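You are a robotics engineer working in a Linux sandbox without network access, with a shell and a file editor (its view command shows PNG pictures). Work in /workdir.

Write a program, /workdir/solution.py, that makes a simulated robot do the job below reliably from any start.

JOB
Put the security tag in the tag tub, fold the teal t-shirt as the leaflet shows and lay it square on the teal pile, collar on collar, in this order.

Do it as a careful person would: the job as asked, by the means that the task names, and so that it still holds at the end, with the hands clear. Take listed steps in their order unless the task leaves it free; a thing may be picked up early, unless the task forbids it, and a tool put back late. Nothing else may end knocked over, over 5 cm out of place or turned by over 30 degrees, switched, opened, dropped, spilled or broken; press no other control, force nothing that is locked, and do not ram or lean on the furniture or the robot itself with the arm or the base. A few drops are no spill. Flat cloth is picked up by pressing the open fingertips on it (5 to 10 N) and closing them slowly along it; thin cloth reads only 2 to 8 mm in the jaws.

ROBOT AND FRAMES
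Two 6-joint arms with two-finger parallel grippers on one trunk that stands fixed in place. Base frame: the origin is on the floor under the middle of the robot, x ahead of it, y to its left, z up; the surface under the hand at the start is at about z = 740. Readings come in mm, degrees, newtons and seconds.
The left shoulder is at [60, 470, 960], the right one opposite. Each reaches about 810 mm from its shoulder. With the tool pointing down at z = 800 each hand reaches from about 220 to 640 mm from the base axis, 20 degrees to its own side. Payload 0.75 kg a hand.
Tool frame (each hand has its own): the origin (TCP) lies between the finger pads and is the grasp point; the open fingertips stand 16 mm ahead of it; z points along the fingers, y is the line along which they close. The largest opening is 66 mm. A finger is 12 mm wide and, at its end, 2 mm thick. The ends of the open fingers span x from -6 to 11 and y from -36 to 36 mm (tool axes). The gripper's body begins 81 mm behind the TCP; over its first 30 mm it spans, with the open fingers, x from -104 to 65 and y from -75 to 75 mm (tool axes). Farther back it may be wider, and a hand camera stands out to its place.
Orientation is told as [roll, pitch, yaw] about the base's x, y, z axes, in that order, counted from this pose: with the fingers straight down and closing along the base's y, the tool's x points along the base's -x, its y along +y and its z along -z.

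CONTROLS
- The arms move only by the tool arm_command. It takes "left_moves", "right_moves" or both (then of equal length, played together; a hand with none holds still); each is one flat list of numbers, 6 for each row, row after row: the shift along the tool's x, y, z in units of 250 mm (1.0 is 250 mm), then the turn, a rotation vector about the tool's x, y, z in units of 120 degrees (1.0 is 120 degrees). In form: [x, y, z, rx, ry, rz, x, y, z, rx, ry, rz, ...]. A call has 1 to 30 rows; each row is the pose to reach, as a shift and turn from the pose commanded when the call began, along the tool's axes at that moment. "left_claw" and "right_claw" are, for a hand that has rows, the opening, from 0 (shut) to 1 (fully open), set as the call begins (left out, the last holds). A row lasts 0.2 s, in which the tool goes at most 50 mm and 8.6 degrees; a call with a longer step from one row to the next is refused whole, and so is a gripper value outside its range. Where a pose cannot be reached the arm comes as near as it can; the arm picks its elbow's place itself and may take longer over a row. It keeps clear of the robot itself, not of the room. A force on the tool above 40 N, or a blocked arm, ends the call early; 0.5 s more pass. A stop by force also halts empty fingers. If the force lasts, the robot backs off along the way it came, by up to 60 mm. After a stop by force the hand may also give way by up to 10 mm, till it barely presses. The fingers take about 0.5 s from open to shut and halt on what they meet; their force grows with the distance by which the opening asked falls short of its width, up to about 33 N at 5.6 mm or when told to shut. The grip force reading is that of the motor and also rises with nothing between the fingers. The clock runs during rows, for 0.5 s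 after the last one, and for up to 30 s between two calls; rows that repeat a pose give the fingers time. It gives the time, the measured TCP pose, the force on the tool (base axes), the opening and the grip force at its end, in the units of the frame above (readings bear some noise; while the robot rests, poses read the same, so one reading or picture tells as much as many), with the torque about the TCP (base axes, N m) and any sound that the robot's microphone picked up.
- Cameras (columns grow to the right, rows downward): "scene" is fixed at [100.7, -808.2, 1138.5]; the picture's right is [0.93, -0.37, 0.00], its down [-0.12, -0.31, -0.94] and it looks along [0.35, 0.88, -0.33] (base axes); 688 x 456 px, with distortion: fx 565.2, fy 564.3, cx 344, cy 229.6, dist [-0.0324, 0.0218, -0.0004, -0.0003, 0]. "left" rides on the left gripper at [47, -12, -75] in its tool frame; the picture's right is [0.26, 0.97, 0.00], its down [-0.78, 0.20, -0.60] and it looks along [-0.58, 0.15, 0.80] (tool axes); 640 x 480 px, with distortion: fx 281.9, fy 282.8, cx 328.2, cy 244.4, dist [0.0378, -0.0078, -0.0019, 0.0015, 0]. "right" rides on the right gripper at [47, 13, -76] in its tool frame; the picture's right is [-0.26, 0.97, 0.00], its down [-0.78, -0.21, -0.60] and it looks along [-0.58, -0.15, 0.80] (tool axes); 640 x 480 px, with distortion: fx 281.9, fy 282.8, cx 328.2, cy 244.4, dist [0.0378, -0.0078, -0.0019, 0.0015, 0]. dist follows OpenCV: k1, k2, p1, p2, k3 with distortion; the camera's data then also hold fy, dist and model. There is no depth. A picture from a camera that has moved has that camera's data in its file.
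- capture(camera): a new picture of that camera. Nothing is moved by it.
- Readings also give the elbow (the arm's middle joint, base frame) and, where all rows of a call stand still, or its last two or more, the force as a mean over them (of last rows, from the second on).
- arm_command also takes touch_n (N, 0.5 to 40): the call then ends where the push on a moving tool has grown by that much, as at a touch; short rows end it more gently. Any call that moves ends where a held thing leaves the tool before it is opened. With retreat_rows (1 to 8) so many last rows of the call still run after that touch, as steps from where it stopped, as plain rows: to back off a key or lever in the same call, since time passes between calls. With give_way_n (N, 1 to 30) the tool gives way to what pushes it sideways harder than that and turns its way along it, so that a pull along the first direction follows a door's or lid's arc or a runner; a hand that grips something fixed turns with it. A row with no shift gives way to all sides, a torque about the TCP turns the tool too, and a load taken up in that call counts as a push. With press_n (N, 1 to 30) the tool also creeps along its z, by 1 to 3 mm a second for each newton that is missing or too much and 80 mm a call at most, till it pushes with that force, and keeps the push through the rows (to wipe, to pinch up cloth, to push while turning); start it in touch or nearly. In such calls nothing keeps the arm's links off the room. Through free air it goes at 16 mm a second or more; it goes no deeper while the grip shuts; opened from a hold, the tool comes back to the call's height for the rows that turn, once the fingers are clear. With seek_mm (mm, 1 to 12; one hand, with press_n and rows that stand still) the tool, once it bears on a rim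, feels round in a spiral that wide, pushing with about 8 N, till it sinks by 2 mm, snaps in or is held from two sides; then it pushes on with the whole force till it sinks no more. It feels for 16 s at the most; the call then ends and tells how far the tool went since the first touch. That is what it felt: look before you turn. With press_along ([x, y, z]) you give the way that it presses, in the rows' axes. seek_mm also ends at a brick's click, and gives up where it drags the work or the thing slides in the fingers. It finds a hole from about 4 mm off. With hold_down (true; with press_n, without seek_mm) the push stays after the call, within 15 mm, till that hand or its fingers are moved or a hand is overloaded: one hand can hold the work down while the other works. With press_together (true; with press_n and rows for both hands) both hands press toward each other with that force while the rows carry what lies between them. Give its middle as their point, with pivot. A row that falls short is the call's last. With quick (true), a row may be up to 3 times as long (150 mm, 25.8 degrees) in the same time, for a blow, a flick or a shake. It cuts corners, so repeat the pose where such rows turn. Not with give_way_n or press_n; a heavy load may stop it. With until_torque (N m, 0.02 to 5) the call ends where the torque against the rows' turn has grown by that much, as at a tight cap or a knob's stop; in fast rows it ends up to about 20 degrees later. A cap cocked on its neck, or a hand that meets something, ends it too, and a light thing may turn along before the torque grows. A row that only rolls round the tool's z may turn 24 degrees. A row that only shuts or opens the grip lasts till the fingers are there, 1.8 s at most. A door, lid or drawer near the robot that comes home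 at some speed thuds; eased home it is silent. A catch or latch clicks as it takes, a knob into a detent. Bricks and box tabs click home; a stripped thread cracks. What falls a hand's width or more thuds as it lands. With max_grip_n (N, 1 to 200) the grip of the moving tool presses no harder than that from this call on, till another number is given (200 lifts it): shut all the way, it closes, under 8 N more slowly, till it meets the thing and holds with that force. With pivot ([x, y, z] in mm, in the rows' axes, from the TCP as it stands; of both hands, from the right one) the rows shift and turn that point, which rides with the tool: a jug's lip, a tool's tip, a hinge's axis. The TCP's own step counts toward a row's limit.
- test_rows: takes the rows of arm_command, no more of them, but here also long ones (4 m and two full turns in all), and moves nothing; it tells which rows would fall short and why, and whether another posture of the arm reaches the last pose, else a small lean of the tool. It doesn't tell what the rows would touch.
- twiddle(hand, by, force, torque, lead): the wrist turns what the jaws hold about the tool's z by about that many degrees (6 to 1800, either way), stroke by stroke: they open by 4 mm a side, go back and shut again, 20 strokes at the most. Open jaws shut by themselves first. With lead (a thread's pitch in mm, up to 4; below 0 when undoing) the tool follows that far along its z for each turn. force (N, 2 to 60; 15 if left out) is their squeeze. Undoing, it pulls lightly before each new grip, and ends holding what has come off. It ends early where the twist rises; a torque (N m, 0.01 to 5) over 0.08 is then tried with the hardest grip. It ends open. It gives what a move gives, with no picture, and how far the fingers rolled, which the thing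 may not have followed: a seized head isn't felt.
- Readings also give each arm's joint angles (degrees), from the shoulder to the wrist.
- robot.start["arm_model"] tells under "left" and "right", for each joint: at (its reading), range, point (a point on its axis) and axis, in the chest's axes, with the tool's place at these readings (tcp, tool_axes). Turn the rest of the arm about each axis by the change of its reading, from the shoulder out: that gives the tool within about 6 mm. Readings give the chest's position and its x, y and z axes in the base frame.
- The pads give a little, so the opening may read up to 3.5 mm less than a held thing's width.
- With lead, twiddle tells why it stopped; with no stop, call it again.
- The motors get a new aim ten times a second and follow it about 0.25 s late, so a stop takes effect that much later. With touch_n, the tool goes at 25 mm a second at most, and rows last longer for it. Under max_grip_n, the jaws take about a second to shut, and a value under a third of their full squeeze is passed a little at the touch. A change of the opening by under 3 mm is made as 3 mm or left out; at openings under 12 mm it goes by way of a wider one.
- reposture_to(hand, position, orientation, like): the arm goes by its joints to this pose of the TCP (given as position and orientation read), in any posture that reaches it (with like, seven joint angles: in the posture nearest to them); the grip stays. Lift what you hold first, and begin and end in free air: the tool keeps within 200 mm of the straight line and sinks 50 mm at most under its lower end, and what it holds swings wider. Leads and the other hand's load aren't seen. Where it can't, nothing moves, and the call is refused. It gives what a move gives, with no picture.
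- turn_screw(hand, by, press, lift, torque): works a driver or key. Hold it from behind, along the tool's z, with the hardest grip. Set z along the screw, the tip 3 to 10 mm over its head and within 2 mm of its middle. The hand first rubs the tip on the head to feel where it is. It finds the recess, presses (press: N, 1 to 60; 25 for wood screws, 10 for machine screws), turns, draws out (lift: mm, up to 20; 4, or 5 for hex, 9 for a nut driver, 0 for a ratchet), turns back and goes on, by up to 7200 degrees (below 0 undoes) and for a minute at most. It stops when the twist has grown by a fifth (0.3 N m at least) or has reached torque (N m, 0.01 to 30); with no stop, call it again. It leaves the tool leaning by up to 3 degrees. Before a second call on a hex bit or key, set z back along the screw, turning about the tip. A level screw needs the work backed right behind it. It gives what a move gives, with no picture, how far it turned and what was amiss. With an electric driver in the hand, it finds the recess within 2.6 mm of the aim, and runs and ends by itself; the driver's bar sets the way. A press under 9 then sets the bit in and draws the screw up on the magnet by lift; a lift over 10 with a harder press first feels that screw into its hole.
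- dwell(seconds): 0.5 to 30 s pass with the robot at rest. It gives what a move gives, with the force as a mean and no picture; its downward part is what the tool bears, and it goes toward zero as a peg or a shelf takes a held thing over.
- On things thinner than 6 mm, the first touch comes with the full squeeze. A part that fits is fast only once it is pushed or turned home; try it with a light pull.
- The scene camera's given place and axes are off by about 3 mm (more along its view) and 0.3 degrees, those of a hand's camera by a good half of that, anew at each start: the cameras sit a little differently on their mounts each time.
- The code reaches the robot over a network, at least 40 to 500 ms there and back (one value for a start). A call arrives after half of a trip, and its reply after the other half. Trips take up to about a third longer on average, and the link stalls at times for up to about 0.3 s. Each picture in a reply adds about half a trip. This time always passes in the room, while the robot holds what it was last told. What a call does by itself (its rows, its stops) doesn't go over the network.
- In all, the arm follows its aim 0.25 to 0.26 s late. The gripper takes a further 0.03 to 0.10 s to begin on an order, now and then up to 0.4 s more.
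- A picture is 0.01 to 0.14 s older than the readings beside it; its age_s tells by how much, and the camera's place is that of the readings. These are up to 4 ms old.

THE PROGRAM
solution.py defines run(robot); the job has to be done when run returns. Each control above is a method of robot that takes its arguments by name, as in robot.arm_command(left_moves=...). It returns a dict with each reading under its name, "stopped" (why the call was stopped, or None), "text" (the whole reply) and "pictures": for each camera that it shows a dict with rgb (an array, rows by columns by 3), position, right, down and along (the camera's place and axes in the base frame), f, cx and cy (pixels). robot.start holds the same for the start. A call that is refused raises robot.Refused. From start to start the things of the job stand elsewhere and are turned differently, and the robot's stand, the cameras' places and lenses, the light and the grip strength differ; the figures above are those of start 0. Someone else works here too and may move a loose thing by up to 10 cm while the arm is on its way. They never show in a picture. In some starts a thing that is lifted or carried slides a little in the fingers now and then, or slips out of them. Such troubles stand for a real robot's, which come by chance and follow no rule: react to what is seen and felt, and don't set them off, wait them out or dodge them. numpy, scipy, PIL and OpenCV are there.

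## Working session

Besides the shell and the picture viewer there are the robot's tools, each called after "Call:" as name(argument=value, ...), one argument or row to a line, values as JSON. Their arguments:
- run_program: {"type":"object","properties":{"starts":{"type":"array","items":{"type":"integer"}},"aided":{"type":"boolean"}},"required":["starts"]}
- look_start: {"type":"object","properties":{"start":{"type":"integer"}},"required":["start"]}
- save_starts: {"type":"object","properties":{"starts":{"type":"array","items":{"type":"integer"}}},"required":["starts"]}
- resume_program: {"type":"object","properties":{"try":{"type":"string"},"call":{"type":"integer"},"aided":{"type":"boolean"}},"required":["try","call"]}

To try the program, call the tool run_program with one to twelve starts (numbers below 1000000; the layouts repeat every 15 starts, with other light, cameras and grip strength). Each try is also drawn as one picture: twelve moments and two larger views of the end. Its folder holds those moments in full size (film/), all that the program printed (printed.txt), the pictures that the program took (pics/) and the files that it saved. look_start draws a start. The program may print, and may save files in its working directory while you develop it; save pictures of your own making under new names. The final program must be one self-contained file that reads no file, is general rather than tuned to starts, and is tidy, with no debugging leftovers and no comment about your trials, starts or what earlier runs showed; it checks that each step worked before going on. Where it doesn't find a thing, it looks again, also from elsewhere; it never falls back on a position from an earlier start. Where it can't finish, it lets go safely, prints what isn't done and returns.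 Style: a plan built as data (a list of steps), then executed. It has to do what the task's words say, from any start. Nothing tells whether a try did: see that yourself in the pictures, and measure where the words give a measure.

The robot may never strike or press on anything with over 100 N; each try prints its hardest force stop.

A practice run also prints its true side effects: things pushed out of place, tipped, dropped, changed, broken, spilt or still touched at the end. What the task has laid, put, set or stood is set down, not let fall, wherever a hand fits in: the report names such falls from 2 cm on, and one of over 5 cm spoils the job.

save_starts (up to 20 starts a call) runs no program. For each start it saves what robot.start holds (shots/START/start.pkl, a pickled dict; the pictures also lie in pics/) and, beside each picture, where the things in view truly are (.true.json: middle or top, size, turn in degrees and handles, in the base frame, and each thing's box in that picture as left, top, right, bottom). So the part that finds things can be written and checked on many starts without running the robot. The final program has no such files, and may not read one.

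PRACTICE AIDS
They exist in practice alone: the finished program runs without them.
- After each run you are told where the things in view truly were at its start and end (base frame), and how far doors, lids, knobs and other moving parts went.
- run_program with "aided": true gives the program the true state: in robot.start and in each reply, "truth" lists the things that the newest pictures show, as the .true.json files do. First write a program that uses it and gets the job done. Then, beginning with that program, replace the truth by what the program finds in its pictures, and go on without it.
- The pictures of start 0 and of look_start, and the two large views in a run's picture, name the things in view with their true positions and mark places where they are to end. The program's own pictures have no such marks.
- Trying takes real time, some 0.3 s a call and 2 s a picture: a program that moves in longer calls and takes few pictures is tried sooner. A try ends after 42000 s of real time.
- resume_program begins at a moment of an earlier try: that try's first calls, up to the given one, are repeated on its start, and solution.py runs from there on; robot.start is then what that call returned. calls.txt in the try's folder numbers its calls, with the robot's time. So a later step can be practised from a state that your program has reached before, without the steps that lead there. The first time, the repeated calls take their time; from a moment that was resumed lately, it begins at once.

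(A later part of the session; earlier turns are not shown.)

```bash
cd /workdir/dev && cat p4.py p5.py p6.py; cat st.py r0.py k.py s16.py
```

```text
# ---------------------------------------------------------------- the tag

def find_tag(cell, views, where=1.0):
    tabletop = closed(sightings(cell.overview, ["table", "teal"], TABLE), 19)  # the floor is as pale as the tag
    where = where * tabletop * (1 - footprint(cell.pile.points(), solid=True))
    for spot in cell.bare_spots:
        where = where * (distance(MAP, spot) > 30)
    found = find(views, "white", TAG * [0.8, 0.6, 1], 750, range(-90, 90, 15), where=where, least=0.62)
    if found is None:
        return None
    both_ways = [Shape("white", TAG, found.pose + [0, 0, turn]) for turn in (0, 180)]
    for shape in both_ways:
        fit([shape], views, limits=(12, 8, 5, 4, 1.5))
    return max(both_ways, key=lambda shape: shape.support)


def locate_tag(cell):
    """The tag's pose; looks from one place after another till it shows."""
    tag = None if cell.retries else find_tag(cell, cell.overview)
    views = []
    for first, second in (LOOKOUTS[:2], LOOKOUTS[2:]):
        if tag is None:
            views += cell.look_from(first) + cell.look_from(second)
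            tag = find_tag(cell, views)
    require(tag, "the tag is not to be seen")
    return tag.pose


def free_spot(cell):
    """A bare place on the table that both hands reach."""
    room = clearance(evidence(cell.overview, "teal", TABLE + 2) < -0.5)
    for arm in cell.arms.values():
        room[distance(MAP, arm.shoulder) > 580] = 0
    room[MAP[..., 0] < 280] = 0
    return MAP.reshape(-1, 2)[room.argmax()]


def off_trunk(xy, z, yaw):
    """A waypoint that leans enough to keep the gripper's body off the robot's trunk."""
    return way(xy, z, yaw, (-max(0, 280 - xy[0]) / 3, 0))


def take_tag(cell, side, pose):
    """Looks closely at the tag and grips it across; gives the waypoint of the grip."""
    hands = cell.hands
    yaw = wrap(pose[2], -30 if side == "left" else 20, 180)
    hands.go({side: off_trunk(pose, TABLE + 170, yaw)}, {side: off_trunk(pose, TABLE + 90, yaw)}, opening=OPENING)
    views = cell.look(side)
    tag = find_tag(cell, views, footprint([pose, pose], 150))
    if tag is None:
        cell.bare_spots.append(pose)
        raise Trouble("the tag is no longer where it was")
    on_cloth = area(views, "teal", placed(rounded_box(70, 50, 8, [(745, 0)]), tag.pose)) > 700
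    grip = off_trunk(placed([12 if on_cloth else 3, 0], tag.pose), TABLE + (12 if on_cloth else 4),
                     wrap(tag.pose[2], yaw, 180))
    grip[2] += 16 * abs(np.sin(np.radians(grip[4:] @ heading(grip[3] + 90))))
    note('   tag', tag.pose, tag.support, on_cloth, grip)  #DEV
    hands.go({side: raised(grip, 70)}, {side: raised(grip, 35)}, opening=46)
    hands.settle([side])
    hands.go({side: grip}, step=20)
    hands.stay([side], opening=0)
    require(8 < hands.width(side) < 34, "the fingers missed the tag")
    return grip


def set_tag_down(cell, side, goal):
    hands = cell.hands
    hands.settle([side])
    hands.go({side: goal}, step=20)
    hands.stay([side], opening=hands.width(side) + 9)
    hands.go({side: raised(goal, 90)})


def look_at_tub(cell):
    views = cell.look_from({"right": way((max(cell.tub.pose[0] - 30, 250), cell.tub.pose[1]), 960, 0, (-15, 0))})
    tub = find(views, "yellow", TUB, 760, range(-90, 90, 10))
    if tub is None:
        tub = find(cell.look_from(LOOKOUTS[0]) + cell.look("scene"), "yellow", TUB, 760, range(-90, 90, 10))
    require(tub, "the tub is not to be seen")
    fit([tub], views, limits=(15, 10, 7, 5))
    note('   tub', tub.pose, tub.support)  #DEV
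    cell.tub = tub
    return views


def move_tag(cell):
    """Carries the tag low to the tub, by way of a spot on the table if only the left hand reaches it."""
    hands = cell.hands
    pose = locate_tag(cell)
    if distance(pose, cell.arms["right"].shoulder) > 590:
        hands.go({"right": LOOKOUTS[1]["right"]})
        grip = take_tag(cell, "left", pose)
        goal = way(free_spot(cell), grip[2] + 1, 0)
        hands.go({"left": raised(grip, 32)}, {"left": raised(goal, 32)})
        set_tag_down(cell, "left", goal)
        pose = goal[[0, 1, 3]]
    hands.go({"left": LOOKOUTS[1]["left"]})
    look_at_tub(cell)
    grip = take_tag(cell, "right", pose)
    across = wrap(cell.tub.pose[2] + 90, 0, 180)
    goal = off_trunk(cell.tub.pose, grip[2] + 7, across - np.copysign(45, across))
    goal[:3] += goal[4] * np.array([0.25, 0, -0.4])  # leaning fingers need more room at the far rim
    hands.go({"right": raised(grip, 50)}, {"right": raised(goal, 45)})
    set_tag_down(cell, "right", goal)


def see_tag_in_tub(cell):
    views = look_at_tub(cell)
    floor = placed(rounded_box(112, 62, 8, [(754, 0)]), cell.tub.pose)
    note('   in tub', area(views, "pale", floor), area(views, "white", floor), area(views, "yellow", floor)); tag('tub')  #DEV
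    require(area(views, "pale", floor) > 200, "the tag is not in the tub")


# ---------------------------------------------------------------- handling cloth

def level_grip(arm, xy, z, axis, near_yaw=None):
    """A waypoint at which the fingers close along a bearing, with both tips at one height."""
    outward = bearing(xy[:2] - arm.shoulder[:2])
    yaw = wrap(axis - 90, outward if near_yaw is None else near_yaw, 180)
    try:
        point = arm.within_reach(way(xy, z - 14, yaw), wrap(yaw, outward, 180))
    except Trouble:
        point = arm.within_reach(way(xy, z - 14, yaw))
    return raised(point, 14 + 6 * np.sin(np.radians(np.linalg.norm(point[4:]))))


def straddle(arm, edge, inward, opening, near_yaw, outside=7):
    """A grip with one finger on the cloth and the other just outside its edge."""
    return level_grip(arm, edge[:2] + (opening / 2 - outside) * heading(inward), TABLE + 2, inward, near_yaw)


def firm(cell, spots):
    """The aims that press the fingertips on spots with about 10 N; an arm is softer the farther it reaches."""
    return {side: raised(point, -np.clip(2 + (distance(point, cell.arms[side].shoulder) - 300) / 35, 3, 12))
            for side, point in spots.items()}


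def press_on(cell, spots, opening):
    """Sets the open fingers on cloth, and goes deeper with a hand that is not felt to bear on it."""
    hands = cell.hands
    hands.go(above(spots, 65), above(spots, 20), opening=opening)
    hands.settle(spots)
    friction = {side: hands.upward_force(side) for side in spots}
    hands.go(firm(cell, spots), step=12)
    light = {side: point for side, point in spots.items() if hands.upward_force(side) < friction[side] + 3.5}
    for side in light:
        cell.arms[side].trim[2] -= 3.5
    if light:
        hands.go(firm(cell, light), step=12)


def pinch(cell, grips, opening, lift):
    """Pinches cloth up; gives the waypoints at which the fingers began to close."""
    hands = cell.hands
    press_on(cell, grips, opening)
    pressed = {side: cell.arms[side].waypoint(hands.reading) for side in grips}
    peek(cell, 'before', *(grips if K('peek', 0) else ()))  #DEV
    hands.stay(grips, opening=0)
    hands.go(above(grips, lift), step=20)
    require(min(map(hands.width, grips)) > 0.8, "the fingers missed the cloth")
    return pressed


def drag(cell, spots, start, goal, z, axis, opening, near_yaws):
    """Slides the shirt from one pose to another under open fingers, set on spots of its own frame."""
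    def stop(share, yaws):
        pose = start + share * (goal - start)
        return {side: level_grip(cell.arms[side], placed(spot, pose), z, pose[2] + axis, yaws.get(side))
                for side, spot in spots.items()}

    yaws = {side: point[3] for side, point in stop(0.5, near_yaws).items()}
    first, *path = [stop(share, yaws) for share in np.linspace(0, 1, 7)]
    cell.hands.go(above(first, 150))
    press_on(cell, first, opening)
    cell.hands.go(*[firm(cell, spots) for spots in path], step=16)
    cell.hands.go(above(path[-1], 80), step=25)


def stroke_out(cell, strokes, length, opening=20):
    """Lets go of cloth and strokes the pinched part flat; strokes gives each hand's bearing and height."""
    hands = cell.hands
    hands.stay(strokes, opening=opening)
    hands.go(*[{side: np.r_[hands.aim(side)[:2] + far * heading(toward), z + up, hands.aim(side)[3:]]
                for side, (toward, z) in strokes.items()}
               for far, up in ((14, 0), (length, 0), (length + 5, 70))], step=15)


def gable(start, end):
    """Waypoints that fold cloth over while it hangs straight down from the fingers."""
    points = []
    for share, height in ((0.12, 0.3), (0.44, 0.95), (0.56, 1), (0.9, 0.28)):
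        points.append(start + share * (end - start))
        points[-1][2] = max(TABLE + 4 + 0.46 * height * distance(start, end), end[2] + 3 if share > 0.5 else 0)
    return points + [end]


# ---------------------------------------------------------------- folding

IN_FRONT = np.array([385.0, -45.0, -47.0])  # where both hands reach a shoulder and a corner of the hem
SPREAD = np.array([342.0, -10.0, -91.5])  # where the shirt comes to lie face down
COLLAR_X = 328.0  # where its collar then lies best for folding


def find_rumpled(cell, views, turns):
    cell.shirt = find(views, "teal", RUMPLED, 744, turns, cell.off_pile(), solid=False)
    require(cell.shirt, "the shirt is not to be seen")
    fit([cell.shirt], views, limits=(30, 20, 12, 8, 5))
    note('   shirt', cell.shirt.pose, cell.shirt.support)  #DEV


def draw_in(cell):
    views = cell.look_from(LOOKOUTS[0])
    if cell.retries:
        views += cell.look_from(LOOKOUTS[1])
    find_rumpled(cell, views, range(-180, 180, 5))
    drag(cell, {"right": (-50, -100), "left": (-10, 125)}, cell.shirt.pose, IN_FRONT, TABLE + 5, 0, OPENING, {})


def see_shirt_in_front(cell):
    cell.views = cell.look_from({"left": way((290, 300), 1000, 0), "right": way((440, -70), 1000, 45)})
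    tag('ov drag')  #DEV
    find_rumpled(cell, cell.views, range(-90, 0, 5))
    pose = cell.shirt.pose
    require(distance(pose, IN_FRONT) < 45 and abs(pose[2] - IN_FRONT[2]) < 20, "the shirt has not come along")


def spread(cell):
    """Hangs the shirt from one side, lays it out face down toward the robot and folds the held side in."""
    hands, opening = cell.hands, 36 + 4 * cell.retries
    top, hem = (Shape("teal", part, cell.shirt.pose, False) for part in (RUMPLED_TOP, RUMPLED_HEM))
    fit([top], cell.views, limits=(12, 8, 5))
    fit([hem], cell.views, limits=(15, 12, 8, 5))
    corner = placed(HEM_CORNER + 4 * heading(-34), hem.pose)
    grips = {"right": straddle(cell.arms["right"], placed(SHOULDER, top.pose), top.pose[2] + 195, opening, 60),
             "left": straddle(cell.arms["left"], corner, min(hem.pose[2] - 100, -140), opening, 125, 5)}
    pinch(cell, grips, opening, 22)
    shoulder, corner = SHOULDER + (opening - 7) * heading(195), np.array([opening - 343.0, 150.0])
    y, (apart, lower) = -14 - shoulder[0], shoulder - corner
    hang, turn = TABLE + 248 + shoulder[1], grips["left"][3] + 88

    def stop(x, z, skew=0):
        return {"right": way((x + skew, y), z, 20), "left": way((x, y + apart), z - lower, -88)}

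    hands.go({"right": way((480, -40), 870, 45), "left": way((390, 270), 890, 0.6 * turn - 88)},
             {"right": way((480, -55), 1000, 25), "left": way((460, 285), 1040, 0.2 * turn - 88)},
             stop(500, hang + 25), step=35)
    hands.go(stop(626, hang + 18), step=14, eased=True)
    hands.settle(SIDES)
    hands.stay(SIDES, 5)
    hands.go(stop(622, hang + 8), stop(594, hang - 15), stop(550, hang - 86), stop(485, hang - 116),
             stop(392, 890, 36), stop(358, 880, 37), step=25, eased=True)
    middle = pull_straight(cell)
    hands.go(*[{"right": way((middle["right"] + right, y), z, 20),
                "left": way((middle["left"] + left, y + apart - 1), z - share * lower, -88)}
               for right, left, z, share in ((-62, -72, 800, 1), (-70, -74, 774, 0.5), (-61, -60, 760, 0))],
             step=15)
    stroke_out(cell, {"left": (10, TABLE + 14), "right": (-70, TABLE + 19)}, 44)


def pull_straight(cell):
    """Draws the half laid shirt to its place; gives the x of its middle line abreast of each hand."""
    hands, lying = cell.hands, Shape("teal", OPEN_SIDE[2:], SPREAD, False)
    abreast = {"left": (-290, 0), "right": (45, 0)}
    for pulls_left in (3, 2, 1, 0):
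        fit([lying], cell.look("left", "right", "scene"), limits=(45, 30, 20, 12, 8, 5))
        pose = lying.pose if lying.support > 30 else SPREAD
        excess = {side: placed(spot, pose)[0] - placed(spot, SPREAD)[0] for side, spot in abreast.items()}
        note('   lying', lying.pose, lying.support, *excess.values()); tag('laid')  #DEV
        if max(excess.values()) < 6 or not pulls_left:
            return {side: placed(spot, pose)[0] for side, spot in abreast.items()}
        hands.go({side: hands.aim(side) - [np.clip(excess[side], 0, 30), 0, 0, 0, 0, 0] for side in SIDES}, step=12)


def see_half_folded(cell):
    cell.views = cell.look_from({"left": way((270, 270), 1090, 0), "right": way((270, -55), 1090, 0)})
    peek(cell, 'ov half', 'scene')  #DEV
    found = find(cell.views, "teal", HALF_FOLDED, 744, range(-115, -65, 4), cell.off_pile(), solid=False, least=0.74)
    require(found, "the shirt does not lie spread out")
    cell.shirt = Shape("teal", OPEN_SIDE, found.pose, False)
    fit([cell.shirt], cell.views, limits=(30, 20, 12, 8, 5))


def straighten(cell):
    """Swings the shirt about its hem if the collar lies too near the table's edge, or too far from it."""
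    pose = cell.shirt.pose
    askew = COLLAR_X - placed((100, 0), pose)[0]
    note('   askew', askew, pose)  #DEV
    if abs(askew) > 15:
        drag(cell, {"right": (0, 110)}, pose, pose + askew * np.array([0.75, 0, 0.14]), TABLE + 3, 0, OPENING, {})


def fold_far_side(cell):
    """Folds the far side in by its hem and the tip of its sleeve, and that tip back again."""
    hands, pose, opening = cell.hands, cell.shirt.pose, 40 + 4 * cell.retries
    points = within(silhouette(cell.views, TABLE + 5, cell.pile), pose)
    near = np.array([extent(points, 1, -1, *lane) for lane in ((-315, -265), (20, 70))])
    far = np.array([np.clip(181 - near[0], 80, 100), 82])
    sleeve = farthest(points, 85) + np.arange(8, 60, 4)[:, None] * heading(-59)
    tip = sleeve[np.argmax(distance(placed(sleeve, pose), cell.arms["right"].shoulder) < 725)]
    corner = farthest(points, 135)
    edge = np.array([corner[0] + 20, extent(points, 1, 1, corner[0] + 10, corner[0] + 40)])
    note('   half', pose, cell.shirt.support, 'near', near, 'tip', tip, 'corner', corner)  #DEV
    grips = {"right": straddle(cell.arms["right"], placed(tip, pose), pose[2] + 235, opening, 55),
             "left": straddle(cell.arms["left"], placed(edge, pose), pose[2] - 90, opening, -90)}
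    pinch(cell, grips, opening, 15)
    pose = pose + np.r_[20 * heading(pose[2] + 85), 0]  # closing fingers draw the whole shirt toward them
    routes = {}
    for side, start, inward, turn in (("right", tip, 235, 50), ("left", edge, -90, 0)):
        u, v = start + (opening - 7) * heading(inward)
        crease, slope = np.interp(u, [-290, 45], far), (far[1] - far[0]) / 335
        mirrored = (u + 2 * (v - crease) * slope, 2 * crease - v + 10)
        routes[side] = gable(grips[side], way(placed(mirrored, pose), TABLE + 22, grips[side][3] + turn))
    hands.follow(routes, step=20)
    back = np.r_[64 * heading(pose[2] + 90), 3, -20, 0, 0]
    hands.go({"right": raised(hands.aim("right") + back / 2, 22)}, {"right": hands.aim("right") + back}, step=20)
    stroke_out(cell, {"left": (pose[2] - 90, TABLE + 16), "right": (pose[2] + 90, TABLE + 24)}, 42)


def see_strip(cell):
    views = cell.look_from({"left": way((280, 270), 1090, 0), "right": way((280, -55), 1090, 0)})
    peek(cell, 'ov strip', 'scene')  #DEV
    outline = silhouette(views, TABLE + 8, cell.pile)
    cell.folded = strip = Folded(*oblong(outline, cell.shirt.pose[2]), outline)
    note('   strip', *strip[:3])  #DEV
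    require(380 < strip.length < 460 and np.ptp(within(outline, strip.pose)[:, 1]) < 260,
            "the sides of the shirt are not folded in")


def halve(cell):
    """Lifts the strip by its shoulders and turns the chest over onto the hem, so that it lies face up."""
    hands, (pose, length, _, outline), opening = cell.hands, cell.folded, 46 + 4 * cell.retries
    points = within(outline, pose)
    edges = {side: sign * extent(points, 1, sign, length / 2 - 80, length / 2 - 30)
             for side, sign in (("left", -1), ("right", 1))}
    grips = {}
    for side, yaw, lean in (("left", -90, -3), ("right", 90, -15)):
        v = edges[side] - np.copysign(18, edges[side])
        top = extent(points, 0, 1, v - 6, v + 6)
        grips[side] = way(placed((top + 4 - opening / 2, v), pose), TABLE + 5, pose[2] + yaw, (lean, 0))
    hands.go({"left": way((grips["left"][0], 90), 950, -180), "right": way((grips["right"][0], -170), 950, 0)})
    held = {side: within(point, pose) for side, point in pinch(cell, grips, opening, 15).items()}
    middle = (held["left"] + held["right"]) / 2
    note('   held', held, edges)  #DEV

    def stop(ahead, height, slope, aside=0.0):
        """The hands above the strip's line, with the cloth between them at a slope."""
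        waypoints = {}
        for side, grip in grips.items():
            u, v = held[side] - middle
            place = middle + [ahead + u * heading(slope)[0], aside + v + np.copysign(2, v)]
            point = np.r_[placed(place, pose), TABLE + height + u * heading(slope)[1], grip[3:]]
            waypoints[side] = cell.arms[side].within_reach(point, -90 if side == "left" else 90)
        return waypoints

    # The strip is drawn along till the right hand can reach over its hem.
    far = max((ahead for ahead in range(0, 200, 4)
               if distance(placed(held["left"] + (ahead, 0), pose), cell.arms["left"].shoulder) < 735), default=0)
    hands.go(stop(0.4 * far, 70, 20), stop(far, 210, 55), step=20, eased=True)
    peek(cell, 'drawn', 'scene')  #DEV
    hands.go(stop(far - 85, 195, 95), step=18, eased=True)
    points = within(silhouette(cell.look("right"), TABLE + 6, cell.pile), pose)
    peek(cell, 'chest up', 'scene')  #DEV
    hem = -extent(points, 0, -1, edges["right"] - 55, edges["right"] - 15)
    aside = extent(points, 1, 1, hem + 15, hem + 75) - extent(within(outline, pose), 1, 1, -195, -135)
    aside = np.clip(aside, -25, 25)
    end = np.clip(hem - middle[0], far - 315, far - 220) + opening - 62
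    note('   hem', hem, far, hem - middle[0] - far, 'aside', aside, 'end', end)  #DEV
    hands.go(stop(end + 165, 185, 100, 0.6 * aside), stop(end + 70, 95, 150, aside), step=18, eased=True)
    hands.settle(SIDES)
    hands.go(stop(end + 22, 50, 168, aside), stop(end, 28, 180, aside), step=16)
    peek(cell, 'chest down', 'scene')  #DEV
    stroke_out(cell, {"left": (pose[2] + 180, TABLE + 25), "right": (pose[2] + 180, TABLE + 32)},
               opening + 5, 22)
    hands.go({"left": hands.aim("left") + [10, 170, 90, 0, 0, 0], "right": way((440, -120), 940, 0, (-14, 0))})


def measure_packet(cell, views):
    """The folded shirt on the table, from its fold to the tips of its collar."""
    outline = silhouette(views, TABLE + 12, cell.pile)
    pose, _, widths = oblong(outline, wrap(cell.folded.pose[2], 60, 180))
    points = within(outline, pose)
    front = np.mean([extent(points, 0, 1, *lane) for lane in ((-72, -44), (44, 72))])
    back = extent(points, 0, -1, -60, 60)
    pose[:2] = placed(((front - back) / 2, 0), pose)
    cell.folded = Folded(pose, front + back, widths, outline)
    note('   packet', *cell.folded[:3], area(views, "orange", placed(rounded_box(140, 100, 8, [(765, 0)]), pose)))  #DEV
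    require(180 < front + back < 280 and 140 < widths.mean() < 240, "the folded shirt has not the right size")


def see_packet(cell):
    cell.views = cell.look_from({"left": way((280, 130), 1090, 0), "right": way((280, -200), 1090, 0)})
    peek(cell, 'ov packet', 'scene')  #DEV
    measure_packet(cell, cell.views)
STATES = {212: {'t': 251.8, 'off': {'left': [0.843, -0.442, 0.258, -3.138, -0.678, -0.22], 'right': [0.75, 0.467, -0.539, -3.082, 1.307, -0.015]}, 'mounts': {'left': [0.599, 0.35, -0.708, -0.114, 0.017, 0.005], 'right': [-0.155, 1.448, 1.538, -0.028, 0.002, 0.003], 'scene': [1.274, -0.4, -0.107, -0.16, 0.253, 0.121]}, 'pile': [511.9, -423.1, 2.0], 'tub': [323.7, -330.4, -94.3]}, 223: {'t': 266.3, 'off': {'left': [-0.341, 0.377, -0.526, 1.554, 1.816, -0.127], 'right': [0.279, 0.227, -0.214, -0.198, 0.717, -4.337]}, 'mounts': {'left': [1.273, 0.348, 1.056, 0.012, 0.086, 0.05], 'right': [0.711, 0.835, 0.801, -0.086, 0.088, 0.038], 'scene': [1.604, -1.418, 1.974, -0.011, 0.208, -0.083]}, 'pile': [457.0, -384.4, -5.0], 'tub': [225.4, -445.5, 85.4]}, 30: {'t': 228.7, 'off': {'left': [0.48, -0.319, 0.133, -2.072, -0.451, -1.416], 'right': [0.196, 0.197, -0.182, -0.182, -0.022, 0.485]}, 'mounts': {'left': [-0.682, 0.024, -0.836, -0.104, -0.089, -0.066], 'right': [-1.071, 1.472, 0.541, -0.04, -0.024, -0.004], 'scene': [-0.837, -1.625, 0.963, -0.034, 0.004, 0.145]}, 'pile': [606.3, -311.3, 27.8], 'tub': [369.2, -288.3, -61.8]}, 44: {'t': 262.4, 'off': {'left': [-0.064, 0.022, -0.208, 0.409, 0.821, 1.526], 'right': [-0.531, 0.217, -0.123, 1.949, 0.52, 1.346]}, 'mounts': {'left': [0.112, 0.344, 0.279, -0.077, -0.014, -0.005], 'right': [-0.134, 0.323, -0.023, 0.025, -0.014, -0.003], 'scene': [0.122, -2.341, -0.044, 0.333, 0.084, -0.057]}, 'pile': [471.6, -324.8, -7.8], 'tub':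 [252.9, -284.2, -66.8]}, 17: {'t': 256.0, 'off': {'left': [0.792, -0.542, 0.499, -3.099, -1.067, -0.298], 'right': [0.502, 0.596, -0.572, -3.08, 1.238, -0.047]}, 'mounts': {'left': [1.039, -0.521, -1.616, -0.015, 0.01, -0.005], 'right': [1.519, 1.122, 1.555, 0.091, 0.117, 0.071], 'scene': [0.657, -1.936, 0.658, 0.183, 0.199, 0.045]}, 'pile': [514.8, -424.0, 2.0], 'tub': [326.5, -331.3, -94.7]}, 24: {'t': 258.9, 'off': {'left': [-0.474, -0.359, 0.603, 0.449, -1.81, 2.07], 'right': [0.325, 0.041, -0.077, -1.366, 0.149, 0.273]}, 'mounts': {'left': [1.898, -0.886, -1.413, 0.125, 0.109, 0.071], 'right': [0.569, 1.319, -0.018, -0.032, 0.072, 0.048], 'scene': [-0.752, -1.807, -0.074, 0.152, -0.07, -0.028]}, 'pile': [467.6, -372.5, 18.8], 'tub': [260.4, -349.6, -85.5]}, 27: {'t': 294.2, 'off': {'left': [-1.546, 0.014, 0.222, 3.563, -0.909, -0.7], 'right': [0.093, 0.079, 0.329, 0.701, -0.743, -2.525]}, 'mounts': {'left': [-1.05, 0.457, 0.722, -0.003, -0.038, -0.02], 'right': [-0.186, 0.768, 0.462, -0.047, 0.027, 0.01], 'scene': [-1.19, -3.939, 1.185, 0.182, -0.056, 0.129]}, 'pile': [481.1, -480.1, 16.6], 'tub': [263.5, -342.6, -95.1]}}
def resumed(robot):
    cell = Cell(robot); robot.hands = cell.hands
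    k = min(STATES, key=lambda k: abs(STATES[k]['t'] - robot.start['time'])); s = STATES[k]; note('STATE', k, robot.start['time'])
    for h, a in cell.arms.items(): a.offsets[:] = s['off'][h]; a.aim = a.waypoint(robot.start)
    for h, m in cell.mounts.items(): m[:] = s['mounts'][h]
    cell.pile = Shape('teal', PILE, np.array(s['pile'])); cell.tub = Shape('yellow', TUB, np.array(s['tub']))
    return cell
def run(robot):
    robot.start.setdefault('pictures', {}); robot = Spy(robot)
    try: trial(resumed(robot))
    finally: robot.save()
KNOBS = {}
def K(name, default): return KNOBS.get(name, default)
from off import *
# s16.py tags cols RUN:START ... : every tagged view in the pile's frame, with truth
names=sys.argv[1].replace('_',' ').split(','); ims=[]
for a in sys.argv[3:]:
    run,st=map(int,a.split(':')); L,arms,V=calibrated(run,st); F={}
    for d in L:
        for t in d.get('truth',[]):
            if 'folded' in t['name']: F[round((t['centre'][2]-750)/21)]=t
            if 'own_corners' in t: T=t
        for name in set(names)&set(d.get('tags',[])):
            P=np.array([*F[2]['centre'][:2],F[2]['yaw']+90]); C=S.own(np.array(T['corners']+[T['neck']],float),P); c=C[:4][np.argsort(np.arctan2(C[:4,1],C[:4,0]))]
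            print(st,name,' '.join(str(x.round().astype(int)) for x in c),'neck',C[4].round(),'W',round(np.ptp(c[:,1])),'top',T['top_z']-802,'pile',P.astype(int),'low',np.r_[S.own(np.array(F[0]['centre'],float),P),F[0]['yaw']-F[2]['yaw']].round() if 0 in F else '')
            v=[v for v in V if v.cam=='right' and v.n<=d['n']][-1]; v.masks['rgb']=v.rgb[:,:,::-1].copy()
            X,Y=np.meshgrid(np.arange(145,-135,-1.),np.arange(135,-135,-1.),indexing='ij')
            im=np.ascontiguousarray(v.sample('rgb',S.placed(np.dstack([X,Y,np.full_like(X,815)]),P)).astype(np.uint8))
            cv2.rectangle(im,(135-94,145-114),(135+94,145+114),(0,0,255),1); cv2.rectangle(im,(135-109,145-129),(135+109,145+129),(0,200,255),1)
            for c in C: cv2.circle(im,(int(135-c[1]),int(145-c[0])),2,(255,0,255),-1)
            ims.append(label(im,f'{st} {name}'))
grid(ims,int(sys.argv[2]))
```

Call:
resume_program(
  try="036_start44",
  call=146,
  aided=true,
)

```text
start 44: the program ran to its end; ended at 303 s after 28 calls; force stops 0; side effects: wj pile was pushed out of place; picture: runs/052_start44/film.png
truly, at the start (base frame, mm): security tag middle [354.0, 405.0, 751.0], turned -120.0 degrees; tag tub top [256.0, -289.0, 744.0], turned -67.0 degrees; teal t-shirt middle [443.0, 178.0, 744.0], its own corners (two of the hem, then the upper outer ends) [[223.0, 324.0, 746.0], [533.0, 205.0, 747.0], [580.0, -69.0, 743.0], [465.0, 421.0, 741.0]], the middle of its top edge [608.0, 196.0, 742.0], 75% lying open; tag tub middle [256.0, -289.0, 760.0], turned -67.0 degrees; folded teal t-shirt middle [476.0, -328.0, 792.0], turned -97.0 degrees; folded teal t-shirt middle [482.0, -329.0, 771.0], turned -96.0 degrees; folded teal t-shirt middle [475.0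, -337.0, 750.0], turned -99.0 degrees; folding leaflet middle [742.0, 158.0, 873.0], turned -97.0 degrees
truly, at the end (base frame, mm): security tag middle [247.0, -286.0, 755.0], turned -22.0 degrees; teal t-shirt middle [433.0, -105.0, 814.0], its own corners (two of the hem, then the upper outer ends) [[474.0, -32.0, 811.0], [517.0, -110.0, 811.0], [475.0, -116.0, 807.0], [492.0, -93.0, 822.0]], the middle of its top edge [539.0, -48.0, 818.0], 30% lying open; folded teal t-shirt middle [434.0, -99.0, 792.0], turned -58.0 degrees; folded teal t-shirt middle [436.0, -97.0, 771.0], turned -56.0 degrees; folded teal t-shirt middle [434.0, -104.0, 750.0], turned -58.0 degrees; tag tub middle [256.0, -289.0, 760.0], turned -67.0 degrees
```

Call:
resume_program(
  try="036_start30",
  call=132,
  aided=true,
)

```text
start 30: the program ran to its end; ended at 278 s after 32 calls; force stops 0; side effects: wj pile was pushed out of place; picture: runs/053_start30/film.png
truly, at the start (base frame, mm): security tag middle [411.0, 321.0, 751.0], turned -129.0 degrees; tag tub top [371.0, -288.0, 744.0], turned -61.0 degrees; teal t-shirt middle [501.0, 142.0, 744.0], its own corners (two of the hem, then the upper outer ends) [[294.0, 305.0, 745.0], [593.0, 162.0, 747.0], [618.0, -115.0, 743.0], [543.0, 382.0, 741.0]], the middle of its top edge [666.0, 147.0, 742.0], 75% lying open; tag tub middle [371.0, -288.0, 760.0], turned -61.0 degrees; folded teal t-shirt middle [610.0, -310.0, 792.0], turned -62.0 degrees; folded teal t-shirt middle [612.0, -307.0, 771.0], turned -61.0 degrees; folded teal t-shirt middle [611.0, -316.0, 750.0], turned -64.0 degrees
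truly, at the end (base frame, mm): security tag middle [368.0, -286.0, 755.0], turned 167.0 degrees; teal t-shirt middle [481.0, -91.0, 815.0], its own corners (two of the hem, then the upper outer ends) [[519.0, -41.0, 813.0], [567.0, -69.0, 810.0], [527.0, -85.0, 807.0], [523.0, -2.0, 803.0]], the middle of its top edge [584.0, -35.0, 821.0], 30% lying open; folded teal t-shirt middle [486.0, -91.0, 792.0], turned -50.0 degrees; folded teal t-shirt middle [486.0, -91.0, 771.0], turned -47.0 degrees; folded teal t-shirt middle [484.0, -97.0, 750.0], turned -50.0 degrees; tag tub middle [371.0, -288.0, 760.0], turned -61.0 degrees
```

Call:
resume_program(
  try="042_start223",
  call=129,
  aided=true,
)

```text
start 223: the program ran to its end; ended at 321 s after 36 calls; force stops 0; side effects: wj pile was pushed out of place; picture: runs/054_start223/film.png
truly, at the start (base frame, mm): security tag middle [369.0, 287.0, 751.0], turned -70.0 degrees; teal t-shirt middle [419.0, 25.0, 744.0], its own corners (two of the hem, then the upper outer ends) [[209.0, 185.0, 746.0], [510.0, 47.0, 747.0], [539.0, -230.0, 743.0], [457.0, 266.0, 741.0]], the middle of its top edge [584.0, 33.0, 742.0], 76% lying open; folded teal t-shirt middle [460.0, -386.0, 792.0], turned -95.0 degrees; folded teal t-shirt middle [465.0, -384.0, 771.0], turned -94.0 degrees; folded teal t-shirt middle [459.0, -392.0, 750.0], turned -97.0 degrees; tag tub middle [227.0, -449.0, 760.0], turned -94.0 degrees
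truly, at the end (base frame, mm): security tag middle [222.0, -452.0, 755.0], turned 42.0 degrees; teal t-shirt middle [422.0, -108.0, 814.0], its own corners (two of the hem, then the upper outer ends) [[474.0, -64.0, 812.0], [500.0, -157.0, 811.0], [527.0, -148.0, 803.0], [453.0, -122.0, 809.0]], the middle of its top edge [529.0, -49.0, 798.0], 31% lying open; folded teal t-shirt middle [422.0, -103.0, 792.0], turned -68.0 degrees; folded teal t-shirt middle [427.0, -105.0, 771.0], turned -66.0 degrees; folded teal t-shirt middle [425.0, -107.0, 750.0], turned -68.0 degrees
```

Call:
resume_program(
  try="042_start212",
  call=131,
  aided=true,
)

```text
start 212: the program ran to its end; ended at 303 s after 34 calls; force stops 0; side effects: wj pile was pushed out of place; picture: runs/055_start212/film.png
truly, at the start (base frame, mm): security tag middle [474.0, 412.0, 751.0], turned 11.0 degrees; tag tub top [327.0, -330.0, 744.0], turned -95.0 degrees; teal t-shirt middle [499.0, 60.0, 744.0], its own corners (two of the hem, then the upper outer ends) [[305.0, 239.0, 746.0], [592.0, 73.0, 747.0], [595.0, -205.0, 742.0], [559.0, 296.0, 741.0]], the middle of its top edge [664.0, 52.0, 742.0], 75% lying open; tag tub middle [327.0, -330.0, 760.0], turned -95.0 degrees; folded teal t-shirt middle [515.0, -421.0, 792.0], turned -88.0 degrees; folded teal t-shirt middle [522.0, -413.0, 771.0], turned -87.0 degrees
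truly, at the end (base frame, mm): security tag middle [320.0, -329.0, 755.0], turned 43.0 degrees; tag tub top [327.0, -330.0, 744.0], turned -95.0 degrees; teal t-shirt middle [449.0, -102.0, 815.0], its own corners (two of the hem, then the upper outer ends) [[537.0, -56.0, 807.0], [523.0, -98.0, 811.0], [525.0, -139.0, 812.0], [498.0, -96.0, 833.0]], the middle of its top edge [521.0, -34.0, 822.0], 28% lying open; folded teal t-shirt middle [447.0, -99.0, 792.0], turned -61.0 degrees; folded teal t-shirt middle [449.0, -98.0, 771.0], turned -59.0 degrees; folded teal t-shirt middle [447.0, -105.0, 750.0], turned -61.0 degrees; tag tub middle [327.0, -330.0, 760.0], turned -95.0 degrees
```

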